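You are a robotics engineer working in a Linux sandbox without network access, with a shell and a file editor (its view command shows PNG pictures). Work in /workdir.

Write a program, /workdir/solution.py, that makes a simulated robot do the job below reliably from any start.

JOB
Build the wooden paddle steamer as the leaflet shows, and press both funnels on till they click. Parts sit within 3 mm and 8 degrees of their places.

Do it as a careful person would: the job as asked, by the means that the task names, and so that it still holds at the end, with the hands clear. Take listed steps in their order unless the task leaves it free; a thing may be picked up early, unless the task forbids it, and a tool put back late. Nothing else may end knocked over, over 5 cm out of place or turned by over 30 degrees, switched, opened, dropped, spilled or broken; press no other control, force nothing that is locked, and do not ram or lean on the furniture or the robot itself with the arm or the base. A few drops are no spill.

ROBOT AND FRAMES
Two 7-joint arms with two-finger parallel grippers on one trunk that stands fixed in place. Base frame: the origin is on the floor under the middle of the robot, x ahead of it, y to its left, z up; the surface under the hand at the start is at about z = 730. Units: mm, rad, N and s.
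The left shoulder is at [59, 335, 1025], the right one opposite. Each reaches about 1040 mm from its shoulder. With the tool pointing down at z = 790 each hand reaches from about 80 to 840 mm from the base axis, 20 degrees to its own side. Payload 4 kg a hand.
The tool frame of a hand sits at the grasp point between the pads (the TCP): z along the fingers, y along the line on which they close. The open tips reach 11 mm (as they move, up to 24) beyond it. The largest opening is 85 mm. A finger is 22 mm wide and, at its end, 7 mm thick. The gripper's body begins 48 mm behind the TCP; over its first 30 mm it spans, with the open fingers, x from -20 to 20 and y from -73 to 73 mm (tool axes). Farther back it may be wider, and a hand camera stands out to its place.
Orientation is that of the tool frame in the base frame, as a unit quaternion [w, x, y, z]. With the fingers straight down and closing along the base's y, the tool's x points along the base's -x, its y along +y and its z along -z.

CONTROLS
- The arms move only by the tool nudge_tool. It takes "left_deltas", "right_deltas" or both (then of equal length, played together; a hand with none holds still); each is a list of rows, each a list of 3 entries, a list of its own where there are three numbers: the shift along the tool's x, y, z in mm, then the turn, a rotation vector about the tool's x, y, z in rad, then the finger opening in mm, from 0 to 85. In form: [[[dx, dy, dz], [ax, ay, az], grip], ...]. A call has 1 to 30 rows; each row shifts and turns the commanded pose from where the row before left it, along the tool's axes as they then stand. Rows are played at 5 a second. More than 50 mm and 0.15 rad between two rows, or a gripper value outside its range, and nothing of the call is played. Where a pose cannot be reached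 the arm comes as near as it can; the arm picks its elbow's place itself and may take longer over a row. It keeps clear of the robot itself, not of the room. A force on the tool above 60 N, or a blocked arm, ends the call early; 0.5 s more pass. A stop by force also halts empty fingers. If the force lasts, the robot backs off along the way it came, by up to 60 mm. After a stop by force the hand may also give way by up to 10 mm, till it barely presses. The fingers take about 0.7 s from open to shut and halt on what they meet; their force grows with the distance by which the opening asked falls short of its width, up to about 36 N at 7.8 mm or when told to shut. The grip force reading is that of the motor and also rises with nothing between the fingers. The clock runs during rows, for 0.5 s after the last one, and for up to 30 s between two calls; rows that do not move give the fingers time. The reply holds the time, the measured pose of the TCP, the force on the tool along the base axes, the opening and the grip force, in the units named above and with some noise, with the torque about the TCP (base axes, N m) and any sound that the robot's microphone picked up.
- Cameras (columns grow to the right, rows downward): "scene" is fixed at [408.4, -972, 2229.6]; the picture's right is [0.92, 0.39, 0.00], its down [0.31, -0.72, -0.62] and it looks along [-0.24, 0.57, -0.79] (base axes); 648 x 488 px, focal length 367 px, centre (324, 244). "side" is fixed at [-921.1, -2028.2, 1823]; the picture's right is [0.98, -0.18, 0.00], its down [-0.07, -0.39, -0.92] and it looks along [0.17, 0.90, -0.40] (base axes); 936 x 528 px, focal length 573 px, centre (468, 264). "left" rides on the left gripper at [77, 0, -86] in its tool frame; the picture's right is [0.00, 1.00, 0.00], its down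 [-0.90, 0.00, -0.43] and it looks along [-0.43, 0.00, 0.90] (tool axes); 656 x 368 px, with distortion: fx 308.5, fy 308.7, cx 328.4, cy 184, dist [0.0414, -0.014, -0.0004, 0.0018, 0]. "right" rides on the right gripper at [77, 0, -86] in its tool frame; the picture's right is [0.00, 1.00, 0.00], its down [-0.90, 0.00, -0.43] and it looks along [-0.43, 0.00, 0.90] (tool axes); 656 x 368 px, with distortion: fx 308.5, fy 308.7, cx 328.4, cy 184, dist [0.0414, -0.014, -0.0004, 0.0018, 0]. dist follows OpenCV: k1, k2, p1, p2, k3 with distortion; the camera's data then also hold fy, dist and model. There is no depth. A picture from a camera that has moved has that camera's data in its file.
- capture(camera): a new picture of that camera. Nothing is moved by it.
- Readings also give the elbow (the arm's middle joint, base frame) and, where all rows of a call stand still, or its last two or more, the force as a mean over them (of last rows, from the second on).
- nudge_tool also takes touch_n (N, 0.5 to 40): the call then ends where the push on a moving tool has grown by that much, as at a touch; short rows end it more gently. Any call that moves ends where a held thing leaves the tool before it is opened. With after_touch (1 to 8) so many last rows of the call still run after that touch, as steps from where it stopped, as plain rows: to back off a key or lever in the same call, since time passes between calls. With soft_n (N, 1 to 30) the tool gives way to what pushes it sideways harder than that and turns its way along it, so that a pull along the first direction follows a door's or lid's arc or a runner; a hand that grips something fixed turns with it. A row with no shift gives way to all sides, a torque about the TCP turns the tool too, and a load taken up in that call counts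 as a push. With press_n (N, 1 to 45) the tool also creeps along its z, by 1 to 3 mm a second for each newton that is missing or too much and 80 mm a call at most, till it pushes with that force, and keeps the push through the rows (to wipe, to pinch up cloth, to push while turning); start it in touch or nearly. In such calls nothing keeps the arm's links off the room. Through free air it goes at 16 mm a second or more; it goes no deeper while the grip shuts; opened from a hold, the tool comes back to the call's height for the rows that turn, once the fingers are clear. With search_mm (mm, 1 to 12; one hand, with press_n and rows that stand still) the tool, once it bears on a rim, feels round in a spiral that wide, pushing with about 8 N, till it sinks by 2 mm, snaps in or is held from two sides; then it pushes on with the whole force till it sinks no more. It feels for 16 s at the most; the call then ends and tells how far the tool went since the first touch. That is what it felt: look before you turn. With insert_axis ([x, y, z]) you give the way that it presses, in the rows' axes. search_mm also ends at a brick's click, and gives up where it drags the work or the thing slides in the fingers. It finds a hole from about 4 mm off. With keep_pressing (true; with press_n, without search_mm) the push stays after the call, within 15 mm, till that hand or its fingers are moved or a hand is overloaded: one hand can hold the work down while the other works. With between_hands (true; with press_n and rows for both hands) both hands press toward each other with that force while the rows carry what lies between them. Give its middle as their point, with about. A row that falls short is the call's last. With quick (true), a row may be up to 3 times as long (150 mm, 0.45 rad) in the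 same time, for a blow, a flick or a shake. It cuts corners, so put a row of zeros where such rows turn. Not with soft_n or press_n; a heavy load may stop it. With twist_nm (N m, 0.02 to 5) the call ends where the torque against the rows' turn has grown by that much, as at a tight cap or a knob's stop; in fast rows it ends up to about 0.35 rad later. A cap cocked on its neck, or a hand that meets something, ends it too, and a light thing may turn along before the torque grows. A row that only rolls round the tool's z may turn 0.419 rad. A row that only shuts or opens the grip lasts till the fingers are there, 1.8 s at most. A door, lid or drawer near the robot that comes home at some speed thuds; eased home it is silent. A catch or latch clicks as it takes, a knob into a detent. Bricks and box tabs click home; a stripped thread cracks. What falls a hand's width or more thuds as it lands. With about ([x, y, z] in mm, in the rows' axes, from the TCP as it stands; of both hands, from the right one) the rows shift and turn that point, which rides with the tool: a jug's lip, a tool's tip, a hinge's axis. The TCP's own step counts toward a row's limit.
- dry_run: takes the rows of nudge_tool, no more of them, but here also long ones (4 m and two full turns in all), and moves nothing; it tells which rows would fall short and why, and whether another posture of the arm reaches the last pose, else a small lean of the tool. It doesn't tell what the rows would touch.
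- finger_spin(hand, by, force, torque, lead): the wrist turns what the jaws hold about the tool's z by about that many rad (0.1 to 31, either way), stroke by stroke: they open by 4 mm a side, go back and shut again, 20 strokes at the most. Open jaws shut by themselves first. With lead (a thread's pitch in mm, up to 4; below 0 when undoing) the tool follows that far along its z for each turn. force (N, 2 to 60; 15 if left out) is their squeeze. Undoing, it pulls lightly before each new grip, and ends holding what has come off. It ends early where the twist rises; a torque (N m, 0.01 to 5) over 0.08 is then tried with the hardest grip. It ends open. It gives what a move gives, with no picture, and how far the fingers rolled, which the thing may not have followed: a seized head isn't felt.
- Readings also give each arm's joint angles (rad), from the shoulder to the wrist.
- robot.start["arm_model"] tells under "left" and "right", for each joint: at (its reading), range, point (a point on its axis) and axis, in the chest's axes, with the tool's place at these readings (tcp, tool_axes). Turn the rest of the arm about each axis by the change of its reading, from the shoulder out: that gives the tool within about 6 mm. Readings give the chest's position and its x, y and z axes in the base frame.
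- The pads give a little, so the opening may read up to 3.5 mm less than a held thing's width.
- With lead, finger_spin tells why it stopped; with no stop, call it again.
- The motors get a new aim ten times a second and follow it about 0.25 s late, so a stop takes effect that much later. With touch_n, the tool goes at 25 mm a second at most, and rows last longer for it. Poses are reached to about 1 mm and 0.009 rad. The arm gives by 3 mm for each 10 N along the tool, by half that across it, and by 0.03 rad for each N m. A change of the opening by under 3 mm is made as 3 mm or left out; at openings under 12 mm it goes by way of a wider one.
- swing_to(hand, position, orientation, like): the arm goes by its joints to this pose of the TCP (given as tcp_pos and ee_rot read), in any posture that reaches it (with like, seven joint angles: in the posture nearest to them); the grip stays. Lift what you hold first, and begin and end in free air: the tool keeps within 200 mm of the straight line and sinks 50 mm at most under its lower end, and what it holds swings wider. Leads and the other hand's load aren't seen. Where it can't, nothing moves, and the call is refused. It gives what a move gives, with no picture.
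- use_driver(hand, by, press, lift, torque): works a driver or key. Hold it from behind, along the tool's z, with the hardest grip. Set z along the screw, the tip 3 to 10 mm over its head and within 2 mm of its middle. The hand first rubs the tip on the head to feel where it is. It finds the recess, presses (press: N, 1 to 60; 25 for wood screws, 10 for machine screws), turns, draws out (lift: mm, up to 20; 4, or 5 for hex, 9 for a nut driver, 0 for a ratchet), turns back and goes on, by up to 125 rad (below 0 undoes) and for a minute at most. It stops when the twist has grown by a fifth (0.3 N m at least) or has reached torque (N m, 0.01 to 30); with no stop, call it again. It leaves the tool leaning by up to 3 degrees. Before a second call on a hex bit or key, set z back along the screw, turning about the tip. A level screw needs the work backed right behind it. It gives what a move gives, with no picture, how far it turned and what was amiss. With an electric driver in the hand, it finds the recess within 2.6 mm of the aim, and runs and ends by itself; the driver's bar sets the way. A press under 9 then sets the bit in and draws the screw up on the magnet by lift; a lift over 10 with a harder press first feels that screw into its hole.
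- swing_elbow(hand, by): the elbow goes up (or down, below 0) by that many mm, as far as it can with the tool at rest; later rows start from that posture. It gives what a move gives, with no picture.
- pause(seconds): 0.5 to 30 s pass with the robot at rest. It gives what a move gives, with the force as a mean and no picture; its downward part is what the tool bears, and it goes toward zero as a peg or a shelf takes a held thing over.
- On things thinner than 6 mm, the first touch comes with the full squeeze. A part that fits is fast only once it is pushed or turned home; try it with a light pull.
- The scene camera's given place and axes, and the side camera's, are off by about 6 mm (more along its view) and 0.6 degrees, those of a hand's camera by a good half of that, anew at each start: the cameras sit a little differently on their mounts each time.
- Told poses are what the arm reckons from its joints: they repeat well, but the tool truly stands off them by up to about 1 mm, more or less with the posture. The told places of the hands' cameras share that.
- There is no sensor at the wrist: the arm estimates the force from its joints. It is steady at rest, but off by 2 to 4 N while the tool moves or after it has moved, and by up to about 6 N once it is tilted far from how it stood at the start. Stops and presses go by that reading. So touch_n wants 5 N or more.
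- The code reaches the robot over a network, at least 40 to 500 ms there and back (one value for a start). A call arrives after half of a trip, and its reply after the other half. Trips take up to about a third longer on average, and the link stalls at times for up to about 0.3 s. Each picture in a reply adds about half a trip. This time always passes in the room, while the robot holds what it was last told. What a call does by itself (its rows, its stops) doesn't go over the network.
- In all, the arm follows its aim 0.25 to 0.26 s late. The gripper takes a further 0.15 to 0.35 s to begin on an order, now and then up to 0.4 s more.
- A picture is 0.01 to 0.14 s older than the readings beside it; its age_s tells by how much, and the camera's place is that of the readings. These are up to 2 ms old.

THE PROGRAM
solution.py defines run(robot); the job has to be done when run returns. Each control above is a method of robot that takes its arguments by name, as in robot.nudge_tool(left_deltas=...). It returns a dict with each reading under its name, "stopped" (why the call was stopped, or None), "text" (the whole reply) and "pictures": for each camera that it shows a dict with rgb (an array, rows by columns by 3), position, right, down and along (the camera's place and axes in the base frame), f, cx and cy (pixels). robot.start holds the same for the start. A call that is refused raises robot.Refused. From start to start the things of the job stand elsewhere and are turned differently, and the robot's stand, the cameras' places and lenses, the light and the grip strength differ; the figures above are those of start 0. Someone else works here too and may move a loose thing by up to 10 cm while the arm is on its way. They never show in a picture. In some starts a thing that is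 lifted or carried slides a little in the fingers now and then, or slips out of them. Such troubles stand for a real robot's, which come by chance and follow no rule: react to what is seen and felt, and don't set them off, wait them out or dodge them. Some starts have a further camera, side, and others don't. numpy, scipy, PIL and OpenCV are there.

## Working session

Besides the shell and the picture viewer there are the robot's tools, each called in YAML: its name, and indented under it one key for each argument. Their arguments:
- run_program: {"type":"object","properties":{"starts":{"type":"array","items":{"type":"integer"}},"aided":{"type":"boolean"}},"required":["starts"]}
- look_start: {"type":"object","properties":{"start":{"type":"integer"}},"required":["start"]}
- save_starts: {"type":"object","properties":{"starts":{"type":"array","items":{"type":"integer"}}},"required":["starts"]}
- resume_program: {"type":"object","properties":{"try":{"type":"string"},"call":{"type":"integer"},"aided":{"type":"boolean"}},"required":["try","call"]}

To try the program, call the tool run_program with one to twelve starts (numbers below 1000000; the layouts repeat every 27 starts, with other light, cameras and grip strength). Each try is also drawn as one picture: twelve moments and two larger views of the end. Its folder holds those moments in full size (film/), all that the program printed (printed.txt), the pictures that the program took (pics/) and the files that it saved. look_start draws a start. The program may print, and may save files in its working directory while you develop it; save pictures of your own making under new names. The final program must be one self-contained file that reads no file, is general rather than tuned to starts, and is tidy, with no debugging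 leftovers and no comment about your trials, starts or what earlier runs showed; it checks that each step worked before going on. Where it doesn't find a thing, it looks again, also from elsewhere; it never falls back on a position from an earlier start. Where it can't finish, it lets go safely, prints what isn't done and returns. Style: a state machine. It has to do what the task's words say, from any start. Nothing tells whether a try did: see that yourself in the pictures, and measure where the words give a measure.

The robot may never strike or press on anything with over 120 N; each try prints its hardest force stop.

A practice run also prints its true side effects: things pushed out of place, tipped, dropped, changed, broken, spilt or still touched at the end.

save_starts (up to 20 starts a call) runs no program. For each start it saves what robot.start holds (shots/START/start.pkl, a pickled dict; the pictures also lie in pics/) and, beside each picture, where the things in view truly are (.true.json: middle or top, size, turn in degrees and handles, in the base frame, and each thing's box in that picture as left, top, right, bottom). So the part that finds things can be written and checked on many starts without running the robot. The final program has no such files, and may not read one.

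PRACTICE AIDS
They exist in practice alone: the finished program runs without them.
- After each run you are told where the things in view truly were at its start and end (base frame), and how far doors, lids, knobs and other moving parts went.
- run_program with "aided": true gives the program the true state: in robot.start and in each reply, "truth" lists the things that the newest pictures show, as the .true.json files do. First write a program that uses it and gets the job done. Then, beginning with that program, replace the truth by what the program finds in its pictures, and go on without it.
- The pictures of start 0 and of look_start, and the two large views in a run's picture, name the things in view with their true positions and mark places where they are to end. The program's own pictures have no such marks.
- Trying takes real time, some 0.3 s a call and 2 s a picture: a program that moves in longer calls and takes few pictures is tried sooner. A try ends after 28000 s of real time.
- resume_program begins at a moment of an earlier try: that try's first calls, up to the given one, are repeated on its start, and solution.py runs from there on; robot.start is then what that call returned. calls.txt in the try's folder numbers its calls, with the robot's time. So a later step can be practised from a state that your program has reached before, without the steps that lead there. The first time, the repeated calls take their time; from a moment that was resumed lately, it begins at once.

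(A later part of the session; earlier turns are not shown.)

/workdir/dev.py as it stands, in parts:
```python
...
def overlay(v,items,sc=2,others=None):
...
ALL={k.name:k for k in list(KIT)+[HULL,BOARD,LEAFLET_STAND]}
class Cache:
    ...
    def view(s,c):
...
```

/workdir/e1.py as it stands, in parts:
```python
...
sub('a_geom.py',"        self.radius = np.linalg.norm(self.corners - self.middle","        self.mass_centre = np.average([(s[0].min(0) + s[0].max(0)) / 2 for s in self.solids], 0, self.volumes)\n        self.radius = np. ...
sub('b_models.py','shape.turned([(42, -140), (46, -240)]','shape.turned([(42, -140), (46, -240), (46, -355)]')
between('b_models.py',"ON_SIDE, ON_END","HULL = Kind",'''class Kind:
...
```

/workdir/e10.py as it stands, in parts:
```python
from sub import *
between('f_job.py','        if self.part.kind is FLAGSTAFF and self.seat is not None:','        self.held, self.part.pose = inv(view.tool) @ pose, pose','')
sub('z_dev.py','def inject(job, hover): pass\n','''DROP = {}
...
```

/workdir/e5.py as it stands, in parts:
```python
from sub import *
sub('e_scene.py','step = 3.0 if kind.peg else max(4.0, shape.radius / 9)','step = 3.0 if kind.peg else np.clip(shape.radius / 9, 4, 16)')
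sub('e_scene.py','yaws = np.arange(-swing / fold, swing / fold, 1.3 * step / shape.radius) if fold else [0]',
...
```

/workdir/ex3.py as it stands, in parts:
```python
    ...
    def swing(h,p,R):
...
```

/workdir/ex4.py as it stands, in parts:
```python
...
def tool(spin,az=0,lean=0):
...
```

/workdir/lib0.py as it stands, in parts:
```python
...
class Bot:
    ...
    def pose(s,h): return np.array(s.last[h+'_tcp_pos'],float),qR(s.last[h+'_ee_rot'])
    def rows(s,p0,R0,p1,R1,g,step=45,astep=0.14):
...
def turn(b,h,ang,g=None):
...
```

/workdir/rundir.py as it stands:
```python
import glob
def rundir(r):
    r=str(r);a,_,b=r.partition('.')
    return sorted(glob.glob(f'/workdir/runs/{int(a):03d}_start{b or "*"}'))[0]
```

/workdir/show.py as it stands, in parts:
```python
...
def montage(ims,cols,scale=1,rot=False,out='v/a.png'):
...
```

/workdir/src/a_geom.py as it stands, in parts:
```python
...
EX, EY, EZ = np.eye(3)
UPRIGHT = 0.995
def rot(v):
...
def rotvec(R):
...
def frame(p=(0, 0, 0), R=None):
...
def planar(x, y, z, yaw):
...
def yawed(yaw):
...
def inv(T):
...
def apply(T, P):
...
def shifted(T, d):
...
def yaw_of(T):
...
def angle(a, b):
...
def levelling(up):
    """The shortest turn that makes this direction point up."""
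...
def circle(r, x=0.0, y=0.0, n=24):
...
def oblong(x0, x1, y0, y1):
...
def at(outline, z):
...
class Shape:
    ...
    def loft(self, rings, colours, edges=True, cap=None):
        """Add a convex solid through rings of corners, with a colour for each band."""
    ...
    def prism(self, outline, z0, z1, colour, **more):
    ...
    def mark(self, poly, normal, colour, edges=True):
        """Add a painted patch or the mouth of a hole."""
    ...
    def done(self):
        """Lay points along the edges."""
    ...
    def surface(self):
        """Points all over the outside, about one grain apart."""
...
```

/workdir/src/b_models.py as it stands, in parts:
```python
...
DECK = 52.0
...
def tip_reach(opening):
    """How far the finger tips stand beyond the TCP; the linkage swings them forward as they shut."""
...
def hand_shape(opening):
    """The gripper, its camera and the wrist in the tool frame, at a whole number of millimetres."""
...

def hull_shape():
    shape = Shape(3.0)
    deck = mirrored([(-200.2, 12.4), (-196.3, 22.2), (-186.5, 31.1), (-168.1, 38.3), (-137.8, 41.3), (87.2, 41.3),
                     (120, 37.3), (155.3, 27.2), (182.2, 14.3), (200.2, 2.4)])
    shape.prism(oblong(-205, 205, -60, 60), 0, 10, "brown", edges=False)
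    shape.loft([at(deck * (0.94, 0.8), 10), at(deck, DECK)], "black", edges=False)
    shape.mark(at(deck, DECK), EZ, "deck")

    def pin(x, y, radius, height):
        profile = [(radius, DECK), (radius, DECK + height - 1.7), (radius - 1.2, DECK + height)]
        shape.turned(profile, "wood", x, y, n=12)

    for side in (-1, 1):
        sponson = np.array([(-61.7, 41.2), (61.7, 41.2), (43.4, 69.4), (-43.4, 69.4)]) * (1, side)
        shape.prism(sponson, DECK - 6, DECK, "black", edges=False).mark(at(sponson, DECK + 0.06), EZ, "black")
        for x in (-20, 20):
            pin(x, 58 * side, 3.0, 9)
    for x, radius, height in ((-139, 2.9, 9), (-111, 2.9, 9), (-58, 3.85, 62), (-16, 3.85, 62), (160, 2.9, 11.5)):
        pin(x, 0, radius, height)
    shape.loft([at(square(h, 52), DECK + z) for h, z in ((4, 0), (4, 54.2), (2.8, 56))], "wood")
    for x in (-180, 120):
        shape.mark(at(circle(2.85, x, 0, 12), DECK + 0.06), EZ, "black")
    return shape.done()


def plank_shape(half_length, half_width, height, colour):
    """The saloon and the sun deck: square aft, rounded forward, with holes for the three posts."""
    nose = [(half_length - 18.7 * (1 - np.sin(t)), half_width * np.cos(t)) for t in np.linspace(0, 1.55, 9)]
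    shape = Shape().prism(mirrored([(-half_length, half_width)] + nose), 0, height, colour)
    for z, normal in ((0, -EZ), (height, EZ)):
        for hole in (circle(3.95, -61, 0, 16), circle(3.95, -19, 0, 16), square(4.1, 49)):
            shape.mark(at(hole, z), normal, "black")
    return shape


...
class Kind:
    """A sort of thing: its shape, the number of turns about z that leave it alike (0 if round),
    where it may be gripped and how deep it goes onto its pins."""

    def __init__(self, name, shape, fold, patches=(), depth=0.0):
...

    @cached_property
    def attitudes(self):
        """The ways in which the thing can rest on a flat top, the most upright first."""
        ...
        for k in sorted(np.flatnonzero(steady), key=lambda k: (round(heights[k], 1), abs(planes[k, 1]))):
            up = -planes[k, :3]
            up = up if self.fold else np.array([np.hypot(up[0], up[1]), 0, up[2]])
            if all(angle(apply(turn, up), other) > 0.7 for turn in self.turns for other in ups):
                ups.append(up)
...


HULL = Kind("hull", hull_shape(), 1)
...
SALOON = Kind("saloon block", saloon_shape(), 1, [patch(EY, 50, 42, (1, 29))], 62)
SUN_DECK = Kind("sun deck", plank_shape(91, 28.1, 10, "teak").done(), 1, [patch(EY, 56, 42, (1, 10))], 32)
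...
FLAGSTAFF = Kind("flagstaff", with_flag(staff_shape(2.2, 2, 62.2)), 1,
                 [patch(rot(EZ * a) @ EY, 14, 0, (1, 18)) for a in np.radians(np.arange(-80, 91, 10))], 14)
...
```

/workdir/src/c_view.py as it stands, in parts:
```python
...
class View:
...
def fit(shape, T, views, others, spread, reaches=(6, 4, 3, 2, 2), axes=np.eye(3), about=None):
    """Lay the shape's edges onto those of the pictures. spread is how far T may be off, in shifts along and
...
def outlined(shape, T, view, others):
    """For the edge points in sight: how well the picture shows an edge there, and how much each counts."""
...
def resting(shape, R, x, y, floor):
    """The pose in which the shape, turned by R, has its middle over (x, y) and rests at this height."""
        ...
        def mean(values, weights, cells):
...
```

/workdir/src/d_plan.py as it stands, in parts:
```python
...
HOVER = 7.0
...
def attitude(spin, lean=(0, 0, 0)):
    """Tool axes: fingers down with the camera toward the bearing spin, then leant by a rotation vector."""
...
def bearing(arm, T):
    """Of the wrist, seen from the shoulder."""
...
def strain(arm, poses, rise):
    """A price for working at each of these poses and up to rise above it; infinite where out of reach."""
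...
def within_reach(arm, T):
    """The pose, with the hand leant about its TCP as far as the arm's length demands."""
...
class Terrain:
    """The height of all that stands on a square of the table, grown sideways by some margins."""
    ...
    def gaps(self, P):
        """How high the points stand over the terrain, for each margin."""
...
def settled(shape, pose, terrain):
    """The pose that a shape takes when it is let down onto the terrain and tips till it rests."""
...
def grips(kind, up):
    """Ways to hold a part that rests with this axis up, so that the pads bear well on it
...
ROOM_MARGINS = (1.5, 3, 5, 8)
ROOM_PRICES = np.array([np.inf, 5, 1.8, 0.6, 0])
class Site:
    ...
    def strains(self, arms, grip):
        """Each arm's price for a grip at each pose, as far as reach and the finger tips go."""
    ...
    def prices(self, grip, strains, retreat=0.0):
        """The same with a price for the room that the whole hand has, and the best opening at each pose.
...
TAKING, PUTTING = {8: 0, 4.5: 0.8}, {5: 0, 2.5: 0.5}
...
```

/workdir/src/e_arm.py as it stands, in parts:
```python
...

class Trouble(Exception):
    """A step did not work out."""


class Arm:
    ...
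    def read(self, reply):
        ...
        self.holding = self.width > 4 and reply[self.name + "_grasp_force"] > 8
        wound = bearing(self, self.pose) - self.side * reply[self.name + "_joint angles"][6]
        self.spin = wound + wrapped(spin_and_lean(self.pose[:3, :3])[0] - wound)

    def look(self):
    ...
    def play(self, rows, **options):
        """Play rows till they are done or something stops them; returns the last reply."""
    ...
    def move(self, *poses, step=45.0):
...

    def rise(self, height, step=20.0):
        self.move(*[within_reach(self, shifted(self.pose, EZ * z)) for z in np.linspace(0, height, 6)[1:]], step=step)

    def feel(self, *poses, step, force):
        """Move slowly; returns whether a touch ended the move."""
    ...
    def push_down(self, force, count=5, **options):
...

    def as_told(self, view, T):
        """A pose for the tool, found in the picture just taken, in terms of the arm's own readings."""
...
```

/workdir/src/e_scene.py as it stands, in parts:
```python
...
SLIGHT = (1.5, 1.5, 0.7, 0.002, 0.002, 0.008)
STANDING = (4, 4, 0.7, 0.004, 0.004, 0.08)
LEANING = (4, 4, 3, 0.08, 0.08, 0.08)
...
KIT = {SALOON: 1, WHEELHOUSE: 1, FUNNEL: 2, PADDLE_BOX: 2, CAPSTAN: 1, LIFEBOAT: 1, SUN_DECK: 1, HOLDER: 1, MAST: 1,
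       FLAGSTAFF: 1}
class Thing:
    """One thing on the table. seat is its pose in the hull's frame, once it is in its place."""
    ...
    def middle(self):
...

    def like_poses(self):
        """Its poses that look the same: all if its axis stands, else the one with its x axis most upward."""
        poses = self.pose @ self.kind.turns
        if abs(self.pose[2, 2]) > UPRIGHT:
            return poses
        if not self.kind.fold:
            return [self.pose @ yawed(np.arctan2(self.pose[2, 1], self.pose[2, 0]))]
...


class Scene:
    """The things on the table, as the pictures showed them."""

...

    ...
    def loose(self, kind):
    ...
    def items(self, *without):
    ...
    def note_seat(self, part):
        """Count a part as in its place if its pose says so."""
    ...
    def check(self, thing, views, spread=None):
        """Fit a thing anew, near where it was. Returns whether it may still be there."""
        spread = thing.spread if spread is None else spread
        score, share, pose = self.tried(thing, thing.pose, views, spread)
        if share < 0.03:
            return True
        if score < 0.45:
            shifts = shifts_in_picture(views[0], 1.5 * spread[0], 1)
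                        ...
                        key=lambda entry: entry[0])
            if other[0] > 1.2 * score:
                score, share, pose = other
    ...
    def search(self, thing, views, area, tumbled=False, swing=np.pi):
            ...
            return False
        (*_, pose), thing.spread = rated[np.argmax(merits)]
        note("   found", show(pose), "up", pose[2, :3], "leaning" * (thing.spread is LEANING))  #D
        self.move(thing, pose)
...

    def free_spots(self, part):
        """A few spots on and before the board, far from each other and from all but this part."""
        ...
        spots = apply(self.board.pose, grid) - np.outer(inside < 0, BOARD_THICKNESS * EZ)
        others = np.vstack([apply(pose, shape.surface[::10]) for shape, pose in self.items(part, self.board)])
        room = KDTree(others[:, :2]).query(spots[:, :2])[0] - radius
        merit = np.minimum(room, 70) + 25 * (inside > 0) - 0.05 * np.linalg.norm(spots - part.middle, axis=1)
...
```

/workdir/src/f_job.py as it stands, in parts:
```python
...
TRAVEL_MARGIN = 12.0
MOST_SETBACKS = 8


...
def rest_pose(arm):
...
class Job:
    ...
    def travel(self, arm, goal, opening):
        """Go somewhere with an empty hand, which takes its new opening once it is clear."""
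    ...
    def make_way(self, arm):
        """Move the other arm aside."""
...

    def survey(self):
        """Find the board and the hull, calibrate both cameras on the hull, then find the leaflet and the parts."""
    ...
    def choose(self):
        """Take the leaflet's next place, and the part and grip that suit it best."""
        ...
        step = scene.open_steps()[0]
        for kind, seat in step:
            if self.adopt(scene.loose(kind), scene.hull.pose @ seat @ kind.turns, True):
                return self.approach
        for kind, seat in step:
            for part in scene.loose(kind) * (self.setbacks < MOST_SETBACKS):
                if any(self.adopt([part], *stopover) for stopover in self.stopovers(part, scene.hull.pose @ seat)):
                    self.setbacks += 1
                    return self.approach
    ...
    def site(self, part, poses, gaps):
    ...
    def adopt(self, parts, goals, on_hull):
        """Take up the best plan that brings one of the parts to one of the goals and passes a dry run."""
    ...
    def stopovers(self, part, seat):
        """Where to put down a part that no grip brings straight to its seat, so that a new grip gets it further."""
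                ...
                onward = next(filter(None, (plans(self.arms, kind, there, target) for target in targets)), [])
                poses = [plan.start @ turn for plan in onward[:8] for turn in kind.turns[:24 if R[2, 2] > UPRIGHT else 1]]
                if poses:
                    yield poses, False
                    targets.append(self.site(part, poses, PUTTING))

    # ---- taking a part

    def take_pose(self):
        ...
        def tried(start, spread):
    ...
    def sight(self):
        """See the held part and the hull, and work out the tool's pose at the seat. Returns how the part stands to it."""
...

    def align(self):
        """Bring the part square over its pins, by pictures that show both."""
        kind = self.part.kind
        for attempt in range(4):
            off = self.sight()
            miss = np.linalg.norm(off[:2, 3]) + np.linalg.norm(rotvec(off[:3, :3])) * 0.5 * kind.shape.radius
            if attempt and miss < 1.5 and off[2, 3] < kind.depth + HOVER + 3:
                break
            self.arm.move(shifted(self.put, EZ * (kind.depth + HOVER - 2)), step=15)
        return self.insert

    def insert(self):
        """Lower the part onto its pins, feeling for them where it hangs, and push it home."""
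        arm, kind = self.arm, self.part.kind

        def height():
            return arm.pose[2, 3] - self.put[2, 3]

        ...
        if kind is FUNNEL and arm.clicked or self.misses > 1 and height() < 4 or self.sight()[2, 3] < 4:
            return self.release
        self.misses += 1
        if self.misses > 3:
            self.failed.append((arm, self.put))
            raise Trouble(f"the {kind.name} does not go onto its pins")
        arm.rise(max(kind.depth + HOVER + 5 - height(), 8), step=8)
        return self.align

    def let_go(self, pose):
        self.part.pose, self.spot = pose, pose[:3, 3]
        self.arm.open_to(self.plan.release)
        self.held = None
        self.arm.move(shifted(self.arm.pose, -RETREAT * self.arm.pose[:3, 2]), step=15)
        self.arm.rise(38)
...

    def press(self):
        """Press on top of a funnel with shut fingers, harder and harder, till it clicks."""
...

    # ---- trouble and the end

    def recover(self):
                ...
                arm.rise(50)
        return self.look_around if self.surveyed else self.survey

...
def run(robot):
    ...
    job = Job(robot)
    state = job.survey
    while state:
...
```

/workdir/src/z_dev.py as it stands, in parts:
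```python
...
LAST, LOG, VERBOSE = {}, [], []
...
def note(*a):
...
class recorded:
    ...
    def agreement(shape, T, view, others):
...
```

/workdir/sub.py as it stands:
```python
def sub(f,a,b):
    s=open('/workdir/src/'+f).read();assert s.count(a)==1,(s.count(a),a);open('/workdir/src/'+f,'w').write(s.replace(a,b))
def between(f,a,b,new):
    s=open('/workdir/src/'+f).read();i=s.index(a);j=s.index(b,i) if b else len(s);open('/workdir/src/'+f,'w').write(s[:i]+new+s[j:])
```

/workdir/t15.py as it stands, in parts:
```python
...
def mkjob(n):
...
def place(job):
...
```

View /workdir/v/a.png

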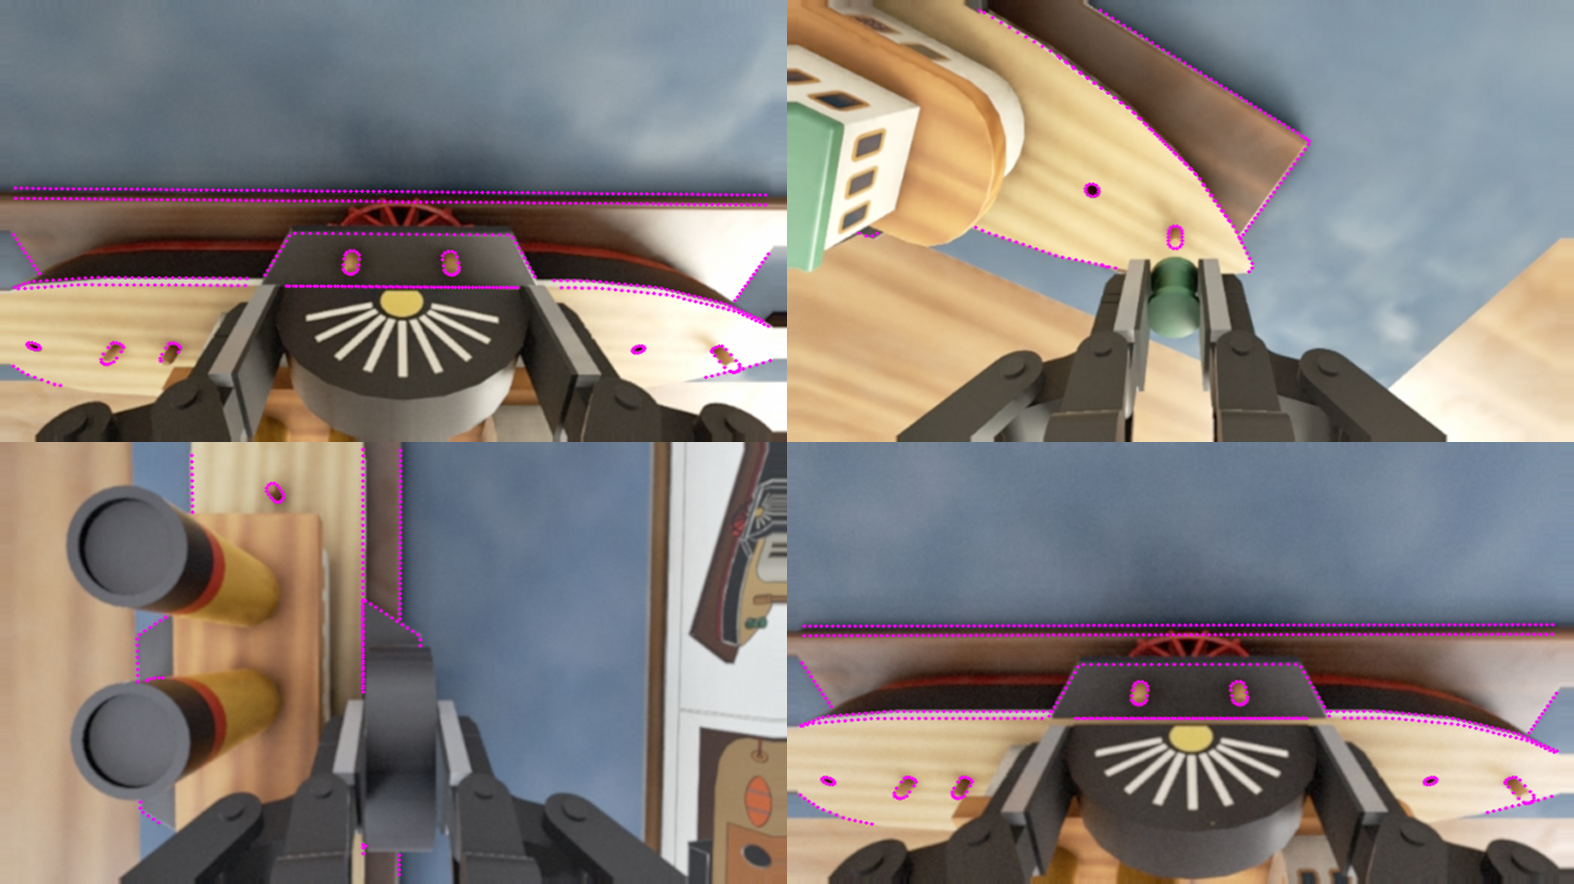

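```bash
cd /workdir && cp src/b_models.py /tmp/b_old.py && python - <<'E'
from sub import *
sub('b_models.py','''    shape.prism(oblong(-205, 205, -60, 60), 0, 10, "brown", edges=False)
    shape.loft([at(deck * (0.94, 0.8), 10), at(deck, DECK)], "black", edges=False)
    shape.mark(at(deck, DECK), EZ, "deck")
''','''    stripe = at(deck * (0.993, 0.968), DECK - 6)
    shape.prism(oblong(-204.8, 204.8, -59.9, 59.9), 0, 10.3, "brown")
    shape.loft([at(deck * (0.94, 0.8), 10), stripe], "black", edges=False)
    shape.loft([stripe, at(deck, DECK)], "white", cap="deck")
''')
E
cat > t22.py <<'E'
from dev import *
src=open('/tmp/b_old.py').read();i=src.index('def hull_shape');exec(src[i:src.index('def plank')].replace('hull_shape','old_shape'));OLD=old_shape()
for r in sys.argv[1:]:
    C=Cache(r);rows=[]
    for c in sorted(C.d['fits']):
        F=[f for f in C.d['fits'][c] if f[0]=='hull']
        if not F or c<36 or F[0][2]!=c or F[0][4][1]<.05: continue
        f=F[0];v=C.view(c);o=[(ALL[a].shape,b) for a,b in f[3]];C.v.clear()
        T=fit(HULL.shape,f[1],[v],o,SLIGHT)[0];d=inv(f[1])@T;p=apply(inv(T),v.tool[:3,3]);p[2]=52
        rows.append([f[4][0],agreement(HULL.shape,T,v,o)[0],*(apply(d,p)-p)])
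    R=np.array(rows);print(r,len(R),'old',np.sort(R[:,0])[:4],np.median(R[:,0]).round(2),'new',np.sort(R[:,1])[:4],np.median(R[:,1]).round(2),'shift mean',R[:,2:].mean(0),'sd',R[:,2:].std(0),'max',abs(R[:,2:]).max(0))
E
python t22.py 18.15 18.16 18.17 18.18 18.19 18.20 18.22 16.9 16.11 16.13
```

```text
18.15 43 old [0.15 0.19 0.3  0.39] 0.71 new [0.16 0.17 0.25 0.37] 0.7 shift mean [0.03 0.01 0.17] sd [0.62 0.2  0.32] max [3.51 0.97 1.04]
18.16 45 old [0.17 0.19 0.34 0.42] 0.72 new [0.2  0.28 0.28 0.34] 0.71 shift mean [-0.02 -0.02  0.09] sd [0.21 0.15 0.24] max [1.3  0.61 0.71]
18.17 44 old [0.12 0.15 0.21 0.24] 0.66 new [0.1  0.2  0.2  0.22] 0.65 shift mean [ 0.1  -0.04 -0.02] sd [0.37 0.25 0.27] max [2.01 1.41 0.89]
18.18 45 old [0.21 0.23 0.25 0.26] 0.66 new [0.03 0.09 0.11 0.13] 0.66 shift mean [-0.02 -0.    0.  ] sd [0.57 0.26 0.25] max [3.14 1.02 0.72]
18.19 42 old [0.17 0.24 0.27 0.36] 0.67 new [0.17 0.27 0.3  0.38] 0.69 shift mean [-0.14 -0.12 -0.07] sd [0.36 0.29 0.29] max [1.11 1.26 1.11]
18.20 43 old [0.46 0.47 0.5  0.51] 0.7 new [0.48 0.49 0.51 0.55] 0.7 shift mean [-0.06 -0.06  0.12] sd [0.36 0.22 0.23] max [1.34 1.   0.8 ]
18.22 50 old [0.2  0.23 0.27 0.31] 0.69 new [0.12 0.14 0.23 0.25] 0.67 shift mean [-0.09 -0.01  0.09] sd [0.37 0.18 0.33] max [2.1  0.75 1.06]
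16.9 45 old [0.33 0.38 0.48 0.5 ] 0.68 new [0.27 0.45 0.47 0.5 ] 0.65 shift mean [-0.14 -0.07 -0.01] sd [0.26 0.27 0.35] max [0.85 1.05 0.85]
16.11 45 old [0.22 0.23 0.27 0.48] 0.71 new [0.22 0.26 0.36 0.43] 0.73 shift mean [-0.01 -0.09  0.03] sd [0.25 0.25 0.29] max [0.93 1.1  0.75]
16.13 47 old [0.22 0.23 0.28 0.36] 0.65 new [0.11 0.13 0.26 0.26] 0.65 shift mean [-0.05 -0.02  0.13] sd [0.41 0.29 0.33] max [1.78 1.42 1.  ]
```

```bash
cd /workdir && cat > t22.py <<'E'
from dev import *
VERBOSE.clear()
ims=[]
for r in sys.argv[1:]:
    C=Cache(r);rows=[];sc=Scene();sc.hull=h=Thing(HULL);sc.things=[h];low=[]
    for c in sorted(C.d['fits']):
        F=[f for f in C.d['fits'][c] if f[0]=='hull']
        if not F or c<36 or F[0][2]!=c or F[0][4][1]<.05: continue
        f=F[0];v=C.view(c);o=[(ALL[a].shape,b) for a,b in f[3]];C.v.clear()
        if h.pose is None: h.pose=f[1]
        sc.screens=lambda *a:o;before=h.pose
        ok=sc.check(h,[v],SLIGHT) or sc.check(h,[v]);T=h.pose
        d=inv(before)@T;p=apply(inv(T),v.tool[:3,3]);p[2]=52;e,w=outlined(HULL.shape,T,v,o);s=agreement(HULL.shape,T,v,o)[0]
        rows.append([s,*(apply(d,p)-p)])
        if s<.4 or abs(np.array(rows[-1][1:])).max()>2.5: low.append('%d %.2f e%.2f %s'%(c,s,np.average(e,weights=w),np.round(rows[-1][1:],1)))
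        if s<.4: ims.append((s,overlay(v,[(HULL.shape,T)],1,o)))
    print(r,np.median(np.array(rows)[:,0]).round(2),low,flush=True)
if ims: montage([i for s,i in sorted(ims,key=lambda x:x[0])[:6:2]],3)
E
python t22.py 18.15 18.16 18.17 18.18 18.19 18.22 16.9 16.11 16.13
```

```text
18.15 0.7 ['164 0.36 e0.57 [ 0.  -0.8  1.3]', '166 0.26 e0.43 [-0.5  0.3  0.4]', '169 0.17 e0.32 [-1.2 -0.2 -0.2]', '173 0.32 e0.50 [ 1.2 -0.6 -0.7]']
18.16 0.7 ['176 0.28 e0.43 [ 0.3 -0.1  1.6]', '178 0.26 e0.43 [-0.3 -0.4 -0.1]', '181 0.25 e0.42 [ 2.4 -1.6 -1. ]', '185 0.33 e0.53 [-2.   1.2  0.6]']
18.17 0.66 ['151 0.26 e0.43 [-0.7 -0.5  2.3]', '153 0.22 e0.40 [ 0.4  0.3 -0. ]', '156 0.24 e0.44 [-2.8  1.2  0.9]', '160 0.28 e0.50 [ 2.2 -0.9 -0.9]']
18.18 0.66 ['149 0.35 e0.56 [-0.1 -0.3  1.8]', '151 0.28 e0.55 [ 1.3 -1.7 -1.5]', '153 0.28 e0.52 [-0.3  0.2  0.1]', '155 0.28 e0.56 [ 0.4 -0.  -0.4]', '160 0.30 e0.58 [-0.6 -0.2 -0.2]', '164 0.35 e0.58 [-0.7  1.4  1.1]', '310 0.02 e0.56 [-0. -0. -0.]', '312 0.23 e0.89 [ 1.6 -1.   0.8]', '314 0.19 e0.90 [0.1 0.1 0.1]']
18.19 0.68 ['154 0.38 e0.57 [-0.4 -0.6  0.3]', '156 0.36 e0.59 [ 0.5 -0.9 -0.9]', '159 0.27 e0.48 [-0.2 -0.3 -0.1]']
18.22 0.67 ['177 0.35 e0.51 [-0.3 -0.   0.2]', '179 0.24 e0.37 [ 0.1 -0.4  0. ]', '181 0.28 e0.50 [ 2.4 -1.4 -1.8]', '186 0.27 e0.49 [-0.2 -0.3 -0.4]', '190 0.36 e0.48 [-2.   1.5  1.2]']
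16.9 0.64 ['159 0.26 e0.94 [-0.9  0.7 -0.2]']
16.11 0.73 ['150 0.34 e0.52 [-0.7 -1.2  0.9]', '152 0.36 e0.59 [ 1.1 -1.1 -1. ]', '155 0.40 e0.68 [ 0.2 -0.9 -0.8]']
16.13 0.65 ['164 0.33 e0.53 [-1.1 -0.7 -0.2]', '166 0.26 e0.42 [-0.3  0.2  0.5]', '168 0.26 e0.44 [ 0.2 -0.2 -0.2]', '173 0.20 e0.36 [-1.1 -0.1 -0.4]', '177 0.32 e0.51 [ 1.   0.  -0.1]']
```

View /workdir/v/a.png

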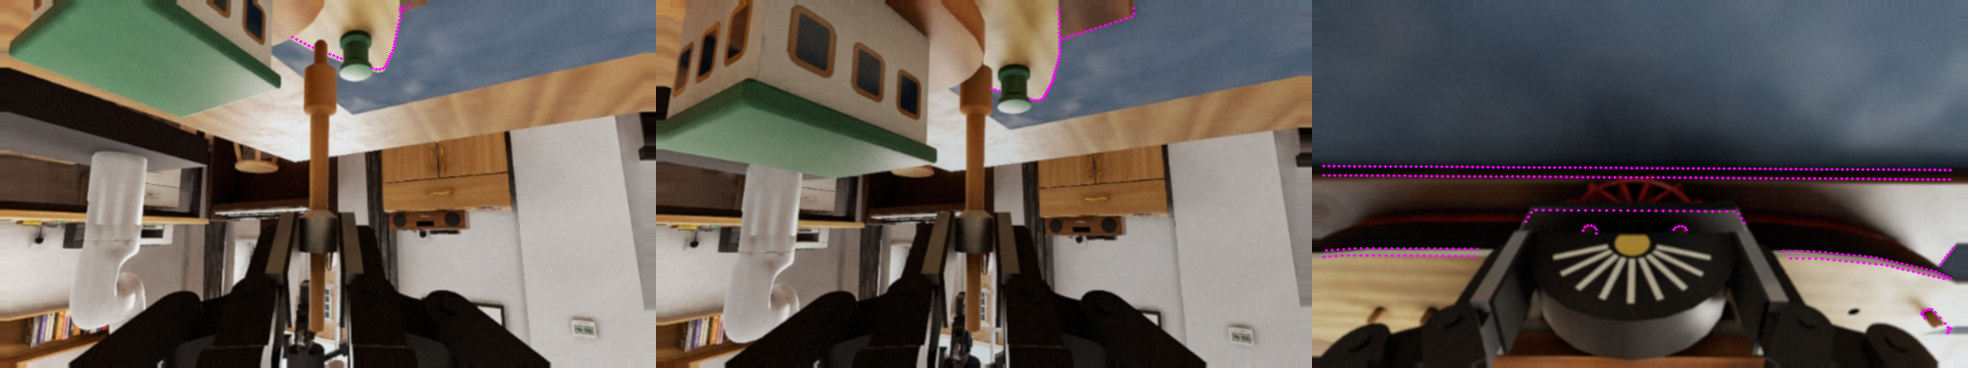

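```bash
cd /workdir && python - <<'E'
from sub import *
# canonical attitudes
sub('b_models.py','''    @cached_property
    def attitudes(self):''','''    def usual(self, pose):
        """Of a lying thing's poses that look the same, always the one with the same side up."""
        if not self.fold:
            return pose @ yawed(np.arctan2(pose[2, 1], pose[2, 0]))
        return max(pose @ self.turns, key=lambda alike: alike[2, 0] + 0.4 * alike[2, 1])

    @cached_property
    def attitudes(self):''')
sub('b_models.py','''            up = -planes[k, :3]
            up = up if self.fold else np.array([np.hypot(up[0], up[1]), 0, up[2]])
            if all(angle(apply(turn, up), other) > 0.7 for turn in self.turns for other in ups):''','''            up = self.usual(frame(R=levelling(-planes[k, :3])))[2, :3]
            if all(angle(up, other) > 0.7 for other in ups):''')
between('e_scene.py','    def like_poses(self):','class Scene','''    def like_poses(self):
        """Its poses that look the same and differ by turns about the vertical."""
        return self.pose @ self.kind.turns if abs(self.pose[2, 2]) > UPRIGHT else [self.kind.usual(self.pose)]


''')
# leaning re-fits
sub('e_scene.py','''        score, share, pose = self.tried(thing, thing.pose, views, spread)
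        if share < 0.03:
            return True
        if score < 0.45:''','''        score, share, pose = self.tried(thing, thing.pose, views, np.minimum(spread, STANDING))
        if share < 0.03:
            return True
        if score < 0.45 or np.greater(spread, STANDING).any():''')
sub('e_scene.py','if other[0] > 1.2 * score:','if other[0] > score + 0.08:')
sub('e_scene.py','''        (*_, pose), thing.spread = rated[np.argmax(merits)]
''','''        pose, thing.spread = rated[np.argmax(merits)][0][-1], LEANING if tumbled else STANDING
''')
sub('e_scene.py',''', "leaning" * (thing.spread is LEANING))''',''')''')
sub('e_scene.py','''    def free_spots(self, part):''','''    # ---- making room

    def surroundings(self, part):
        return np.vstack([apply(pose, shape.surface[::5]) for shape, pose in self.items(part, self.board)])

    def way_out(self, part):
        """The level shift that frees a part best from all around it."""
        others, points = KDTree(self.surroundings(part)), apply(part.pose, part.kind.shape.surface[::10])
        return max(at(circle(40, n=16), 0),
                   key=lambda way: np.prod([others.query(points + t * way)[0].min() + 1 for t in (0.2, 0.4, 0.7, 1)]))

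    def free_spots(self, part):''')
sub('e_scene.py','''        others = np.vstack([apply(pose, shape.surface[::10]) for shape, pose in self.items(part, self.board)])
        room = KDTree(others[:, :2])''','''        room = KDTree(self.surroundings(part)[:, :2])''')
# arm
sub('e_arm.py','''    def rise(self''','''    def swing(self, pose):
        """Go by the joints to a pose, into the posture that leaves them most room to turn."""
        x, y, z, w = Rotation.from_matrix(pose[:3, :3]).as_quat()
        self.read(self.robot.swing_to(hand=self.name, position=pose[:3, 3].tolist(), orientation=[w, x, y, z], like=ELBOW_UP))

    def rise(self''')
sub('e_arm.py','''class Trouble(''','''ELBOW_UP = [0.0, 0.4, 0.0, 1.5, 0.0, 1.25, 0.0]


class Trouble(''')
sub('e_arm.py','''    def as_told(''','''    def wipe(self, way, force):
        """Go sideways while pushing down."""
        self.play(self.rows([shifted(self.pose, way)], 3, 0.03), press_n=force, insert_axis=(-self.pose[2, :3]).tolist())

    def as_told(''')
# job
sub('f_job.py','''    def survey(self):''','''    def unfold(self):
        """Bring an arm whose shoulder or wrist is bent the other way round into the usual posture."""
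        for arm in self.arms:
            if min(arm.joints[1], arm.joints[5]) < 0:
                self.make_way(arm)
                with suppress(arm.robot.Refused):
                    arm.swing(shifted(rest_pose(arm), (50, -80 * arm.side, 30)))
        return self.survey

    def survey(self):''')
sub('e_arm.py','''        wound = bearing(self, self.pose) - self.side * reply[self.name + "_joint angles"][6]
''','''        self.joints = reply[self.name + "_joint angles"]
        wound = bearing(self, self.pose) - self.side * self.joints[6]
''')
sub('f_job.py','if self.surveyed else self.survey','if self.surveyed else self.unfold')
sub('f_job.py','state = job.survey','state = job.unfold')
sub('f_job.py','''        for kind, seat in step:
            for part in scene.loose(kind) * (self.setbacks < MOST_SETBACKS):
                if any(self.adopt([part], *stopover) for stopover in self.stopovers(part, scene.hull.pose @ seat)):
                    self.setbacks += 1
                    return self.approach
        raise Trouble(f"no {step[0][0].name} can be taken")
''','''        awkward = [(part, scene.hull.pose @ seat) for kind, seat in step for part in scene.loose(kind)]
        if not awkward or self.setbacks >= MOST_SETBACKS:
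            raise Trouble(f"no {step[0][0].name} can be taken")
        self.setbacks += 1
        for part, seat in awkward:
            if any(self.adopt([part], *stopover) for stopover in self.stopovers(part, seat)):
                return self.approach
        self.part = awkward[self.setbacks % len(awkward)][0]
        return self.drag
''')
sub('f_job.py','''                poses = [plan.start @ turn for plan in onward[:8] for turn in kind.turns[:24 if R[2, 2] > UPRIGHT else 1]]
                if poses:
                    yield poses, False
                    targets.append(self.site(part, poses, PUTTING))
''','''                poses = [plan.start @ turn for plan in onward[:8] for turn in kind.turns[:24 if R[2, 2] > UPRIGHT else 1]]
                if poses:
                    yield poses, False
                    targets.append(self.site(part, poses, PUTTING))
            for tip in (TIPS_UPRIGHT, -TIPS_UPRIGHT) * int(part.pose[2, 2] < -0.7):
                yield [resting(kind.shape, rot(EZ * yaw) @ rot(EY * tip), *spot) for yaw in yaws], False
''')
sub('f_job.py','''MOST_SETBACKS = 8
''','''MOST_SETBACKS = 10
TIPS_UPRIGHT = 0.95  # A long, low part that is let go at this slant settles on its foot.
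''')
between('f_job.py','    def align(self):','    def insert(self):','''    def align(self):
        """Bring the part square over its pins, by pictures that show both."""
        arm, kind = self.arm, self.part.kind
        for attempt in range(4):
            off = self.sight()
            around = Terrain(self.scene.items(self.part), self.put[:3, 3], 340, 1.0, (0,))
            if around.gaps(apply(self.put, hand_shape(self.plan.grip.width).surface)).min() < -4:
                self.failed.append((arm, self.put))
                raise Trouble(f"the hand has no room the way it holds the {kind.name}")
            miss = np.linalg.norm(off[:2, 3]) + np.linalg.norm(rotvec(off[:3, :3])) * 0.5 * kind.shape.radius
            if attempt and miss < 1.5 and off[2, 3] < kind.depth + HOVER + 3:
                break
            if arm.feel(shifted(self.put, EZ * (kind.depth + HOVER - 2)), step=5, force=12):
                return self.back_off
        return self.insert

''')
sub('f_job.py','''            return self.release
        self.misses += 1
        if self.misses > 3:
            self.failed.append((arm, self.put))
            raise Trouble(f"the {kind.name} does not go onto its pins")
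        arm.rise(max(kind.depth + HOVER + 5 - height(), 8), step=8)
        return self.align
''','''            return self.release
        return self.back_off

    def back_off(self):
        """Lift the part clear of its pins for another try."""
        arm, kind = self.arm, self.part.kind
        self.misses += 1
        if self.misses > 3:
            self.failed.append((arm, self.put))
            raise Trouble(f"the {kind.name} does not go onto its pins")
        arm.rise(max(self.put[2, 3] + kind.depth + HOVER + 5 - arm.pose[2, 3], 8), step=8)
        return self.align
''')
between('f_job.py','    def press(self):','    # ---- trouble and the end','''    # ---- with shut fingers

    def touch_top(self, way=np.zeros(3)):
        """Set the shut fingers on top of the part, so that the hand has room there and along a way."""
        scene, part = self.scene, self.part
        points = apply(part.pose, part.kind.shape.surface)
        top = points[(points[:, 2] - 0.5 * np.linalg.norm((points - part.middle)[:, :2], axis=1)).argmax()]
        around, hand = Terrain(scene.items(part), top, 340, 1.0, ROOM_MARGINS), hand_shape(0).surface
        options = []
        for arm, spin, lean in product(self.arms, np.arange(-2, 2.1, 0.5), [(0, 0, 0), *at(circle(0.3, n=8), 0)]):
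            R = within_reach(arm, frame(top + 55 * EZ, attitude(spin, lean)))[:3, :3]
            poses = np.array([frame(top - R[:, 2] * tip_reach(0) + t * way, R) for t in (0, 0.5, 1)])
            price = strain(arm, poses, 0).max() + ROOM_PRICES[min(around.room(apply(pose, hand)) for pose in poses)]
            options.append((price + 10 * angle(-EZ, R[:, 2]) + 0.1 * abs(spin) + 0.3 * (arm is not self.arm), arm, poses[0]))
        price, arm, touch = min(options, key=lambda option: option[0])
        if np.isinf(price):
            raise Trouble(f"the fingers cannot get at the {part.kind.name}")
        self.arm, self.spot, planned = arm, part.middle, part.pose
        self.make_way(arm)
        self.travel(arm, shifted(touch, 25 * EZ), 0)
        view = arm.look()
        if not (scene.check(part, [view]) if part.seat is None else scene.check(scene.hull, [view], SLIGHT)):
            raise Trouble(f"the {part.kind.name} is not where it was")
        touch = shifted(touch, apply(arm.as_told(view, part.pose @ inv(planned)), top) - top)
        arm.clicked = False
        arm.move(shifted(touch, 12 * EZ), step=15)
        arm.feel(shifted(touch, -5 * EZ), step=2, force=7)

    def press(self):
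        """Press on top of a funnel, harder and harder, till it clicks."""
        self.part.presses += 1
        self.touch_top()
        for force in (20, 28, 36, 45):
            if not self.arm.clicked:
                self.arm.push_down(force)
        self.part.clicked = self.arm.clicked
        self.arm.rise(30)
        return self.choose

    def drag(self):
        """Draw a part that the fingers cannot get round into the open."""
        way = self.scene.way_out(self.part)
        note("== drag", self.part.kind.name, way)  #D
        self.touch_top(way)
        self.arm.wipe(way, 7)
        self.arm.rise(50)
        self.scene.things.remove(self.part)
        return self.look_around

''')
E
python t20.py | cut -c1-220 | grep -v grips; python -c "
from dev import *
for k in KIT: print(k.name,[R[2].round(1).tolist() for R in k.attitudes])"
```

```text
   [([0.0, 0.0, 1.0], 16, False), ([-0.0, 1.0, 0.0], 8, True), ([0.0, 0.0, 1.0], 16, False), ([-0.0, 1.0, 0.0], 8, True), ([0.0, 0.0, 1.0], 16, False), ([-0.0, 1.0, 0.0], 8, True), ([0.0, 0.0, 1.0], 16, False), ([-0.0, 1
   [([0.0, 0.0, 1.0], 16, False), ([-0.0, 1.0, 0.0], 8, False), ([0.0, 0.0, 1.0], 16, False), ([-0.0, 1.0, 0.0], 8, False), ([0.0, 0.0, 1.0], 16, False), ([-0.0, 1.0, 0.0], 7, False), ([0.0, 0.0, 1.0], 16, False), ([-0.0
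   [([0.0, 0.0, 1.0], 16, False), ([0.0, 0.0, 1.0], 16, False), ([0.0, 0.0, 1.0], 14, False), ([0.0, 0.0, 1.0], 16, False)] 1.9278264045715332
saloon block [[-0.0, 0.0, 1.0], [-0.0, -1.0, 0.0], [-0.0, 1.0, 0.0], [-0.0, 0.0, -1.0]]
wheelhouse [[0.0, 0.0, 1.0], [1.0, 0.0, 0.1], [0.0, 0.0, -1.0]]
funnel [[0.0, 0.0, 1.0], [1.0, 0.0, 0.0], [0.0, 0.0, -1.0]]
paddle box [[0.0, 0.0, 1.0], [-0.0, 1.0, 0.0], [0.1, 0.0, -1.0]]
capstan [[0.0, 0.0, 1.0], [1.0, -0.0, 0.0], [0.0, 0.0, -1.0]]
lifeboat [[0.0, 0.0, 1.0], [-0.1, 1.0, 0.0], [0.0, 0.0, -1.0]]
sun deck [[-0.0, 0.0, 1.0], [-0.0, 0.0, -1.0]]
mast holder [[0.0, 0.0, 1.0], [-0.0, 1.0, 0.0], [0.0, 0.0, -1.0]]
mast [[1.0, -0.0, 0.0]]
flagstaff [[1.0, 0.0, 0.3], [-1.0, -0.1, 0.0], [-0.6, 0.8, 0.0], [-0.6, -0.8, 0.0], [0.3, -1.0, 0.0], [0.3, 1.0, 0.0]]
```

```bash
cd /workdir && cat > t16.py <<'E'
from t15 import *
rng=np.random.default_rng(int(sys.argv[1]))
for n in eval(sys.argv[2]):
    job=mkjob(n);sc=job.scene;done=set()
    for i in range(14):
        job.setbacks=0
        s=job.choose()
        if s==job.inspect: break
        part,plan=job.part,job.plan;k=part.kind
        if k not in done:
            done.add(k)
            for R in k.attitudes:
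                if (k is FLAGSTAFF and abs(R[2,1])<.9) or k is SUN_DECK and R[2,2]<0 or k is SALOON and abs(R[2,2])<.5: continue
                kd=KDTree(sc.surroundings(part));tall=sc.surroundings(part);kd2=KDTree(tall[tall[:,2]>751,:2])
                ground=Terrain(sc.items(part),plan.start[:3,3],600,2.,(0,))
                while 1:
                    a=rng.uniform(0,.8);p=(1-a)*plan.start[:3,3]+a*plan.goal[:3,3]+rng.normal(0,35,3)
                    q=apply(inv(sc.board.pose),p);z=739 if abs(q[0])<380 and abs(q[1])<162 else 730
                    T=resting(k.shape,rot(EZ*rng.uniform(0,7))@R,p[0],p[1],z)@k.turns[rng.integers(len(k.turns))]
                    gap=kd2.query(apply(T,k.shape.surface[::5])[:,:2])[0].min()
                    if 2<gap<30: break
                if kd.query(apply(T,k.shape.surface[::5]))[0].min()<2: T=settled(k.shape,T,ground)
                twins=[t for t in sc.loose(k) if t is not part]
                for t in twins: t.kind=Kind('x',k.shape,k.fold)
                part.pose=T;out=[];t0=time.time();job.setbacks=0
                for j in range(6):
                    try: s=job.choose()
                    except Trouble as e: out.append(str(e));break
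                    if job.part is not part:
                        place(job);continue
                    if s==job.drag:
                        part.pose=settled(k.shape,shifted(part.pose,sc.way_out(part)),ground);out.append('drag');continue
                    pl=job.plan;out.append('%s%.0f%s'%(job.arm.name[0],pl.price,[round(np.degrees(angle(-EZ,(X@pl.grip.tool)[:3,2]))) for X in (pl.start,pl.goal)]))
                    part.pose=pl.goal
                    if .5<pl.goal[2,2]<.7: part.pose=resting(k.shape,rot(EZ*yaw_of(pl.goal)),*part.middle[:2],739);out.append('tip')
                    if job.seat is not None:
                        sc.note_seat(part)
                        if part.seat is not None: break
                print(n,k.name,T[2,:3].round(1),'gap %.0f'%gap,'%.0fs'%(time.time()-t0),' '.join(out),'' if part.seat is not None else 'FAIL %s'%T[:2,3].round(),flush=True)
                part.seat=None
                for t in twins: t.kind=k
        job.part,job.plan,job.seat=part,plan,1;place(job)
E
export OMP_NUM_THREADS=1 OPENBLAS_NUM_THREADS=1; (timeout 560 python t16.py 1 "[0]" > /tmp/a.txt 2>&1 & timeout 560 python t16.py 2 "[19]" > /tmp/b.txt 2>&1; wait); cat /tmp/a.txt /tmp/b.txt | sed 's/  */ /g'
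```

```text
0 saloon block [-0. 0. 1.] gap 29 0s r1[8, 8] 
0 saloon block [-0. 0. -1.] gap 15 8s r6[56, 70] tip r1[16, 16] 
0 sun deck [-0. 0. 1.] gap 30 3s drag drag drag drag drag drag FAIL [758. -58.]
0 funnel [-0. -0. 1.] gap 17 0s r0[0, 0] 
0 funnel [ 0.9 -0.5 0. ] gap 26 1s r4[24, 66] 
0 funnel [-0. 0. -1.] gap 9 3s r3[24, 66] r3[24, 66] 
0 wheelhouse [ 0.4 -0.3 0.9] gap 5 4s r3[23, 26] 
0 wheelhouse [ 0.9 -0.2 0.3] gap 21 4s r2[20, 57] 
0 wheelhouse [ 0.4 -0.3 -0.9] gap 24 8s r3[48, 32] r3[24, 62] 
0 paddle box [0.1 0.2 1. ] gap 7 11s r7[18, 8] 
0 paddle box [ 0. -1. 0.] gap 19 7s r2[8, 8] r7[58, 32] 
0 paddle box [ 0.3 -0.5 -0.8] gap 11 24s r2[17, 24] r4[66, 24] r7[66, 24] 
0 capstan [0. 0. 1.] gap 9 1s r6[8, 8] 
0 capstan [ 0.8 -0.6 0. ] gap 15 1s r10[16, 74] 
0 capstan [-0.5 0.3 -0.8] gap 15 6s r7[51, 16] r6[66, 24] r6[24, 66] 
0 mast [ 0.9 -0.5 0. ] gap 24 1s r9[16, 73] 
0 flagstaff [ 0.2 -0.9 -0.3] gap 19 1s l33[32, 75] l2[0, 0] 
0 flagstaff [0.3 1. 0. ] gap 7 24s drag l12[10, 82] l3[0, 0] 
19 saloon block [ 0. -0.1 1. ] gap 29 2s r1[7, 2] 
19 saloon block [-0. 0. -1.] gap 5 32s drag r6[56, 70] tip r2[16, 16] 
19 sun deck [-0. 0. 1.] gap 15 0s r3[24, 24] 
19 funnel [-0. -0. 1.] gap 2 0s r1[0, 0] 
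19 funnel [ 1. 0.3 -0. ] gap 28 1s r8[32, 58] 
19 funnel [-0.2 0.2 -1. ] gap 20 4s r10[56, 16] r3[24, 66] 
19 wheelhouse [ 0.1 -0.3 0.9] gap 16 4s r1[5, 19] 
19 wheelhouse [-1. -0. 0.1] gap 28 3s r3[24, 62] 
19 wheelhouse [ 0.3 0.4 -0.8] gap 5 6s r2[31, 55] r3[24, 62] 
19 paddle box [-0. -0. 1.] gap 19 1s r4[8, 8] 
19 paddle box [-0.2 1. -0.1] gap 25 1s r19[48, 48] 
19 paddle box [ 0.1 0. -1. ] gap 26 23s r1[0, 0] r4[58, 32] r7[58, 32] 
19 capstan [-0. 0. 1.] gap 21 1s r6[32, 32] 
19 capstan [-0.7 -0.7 -0.4] gap 6 6s drag r9[16, 74] 
19 capstan [ 0. 0. -1.] gap 9 1s r6[66, 24] r6[24, 66] 
19 mast [-1. 0.3 0. ] gap 12 1s r8[32, 57] 
19 flagstaff [-0.3 -1. -0. ] gap 21 1s l17[17, 75] 
19 flagstaff [0.3 1. 0. ] gap 14 48s drag drag r14[10, 82] l3[0, 0] 
```

```bash
cd /workdir && export OMP_NUM_THREADS=1 OPENBLAS_NUM_THREADS=1; (python t15.py "range(27)" > /tmp/a.txt &) ; cat > t23.py <<'E'
from t15 import *
job=mkjob(0);sc=job.scene;job.choose();place(job);part=sc.loose(SUN_DECK)[0];k=SUN_DECK
for yaw in range(0,360,30):
    part.pose=planar(758,-58,739,np.radians(yaw));src=job.site(part,part.like_poses(),TAKING);G=grips(k,src.up)
    ok=sum(np.isfinite(src.prices(g,src.strains(job.arms,g))[0]).any() for g in G)
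    job.setbacks=0;s=job.choose()
    print(yaw,len(G),ok,s.__name__,job.seat is None,len(sc.free_spots(part)),end=' | ')
E
python t23.py; sleep 200; python - <<'E'
import re,collections
P=collections.defaultdict(list)
for l in open('/tmp/a.txt'):
    for n,p in re.findall(r'(\w{3})[LR] ([\d.]+)',l): P[n].append(float(p))
print();print({n:(min(p),max(p),len(p)) for n,p in P.items()})
E
```

```text
0 182 16 approach False 0 | 30 182 16 approach False 0 | 60 182 23 approach False 0 | 90 182 26 approach False 0 | 120 182 4 drag False 0 | 150 182 14 approach False 0 | 180 182 16 approach False 0 | 210 182 16 approach False 0 | 240 182 23 approach False 0 | 270 182 26 approach False 0 | 300 182 4 approach False 0 | 330 182 14 approach False 0 | 
{'sal': (0.5, 4.8, 27), 'sun': (1.3, 6.6, 27), 'fun': (0.4, 1.2, 54), 'whe': (1.2, 1.9, 27), 'pad': (2.1, 7.1, 54), 'cap': (1.9, 1.9, 27), 'lif': (5.5, 5.6, 27), 'mas': (2.0, 2.4, 27), 'fla': (2.1, 2.7, 27)}
```

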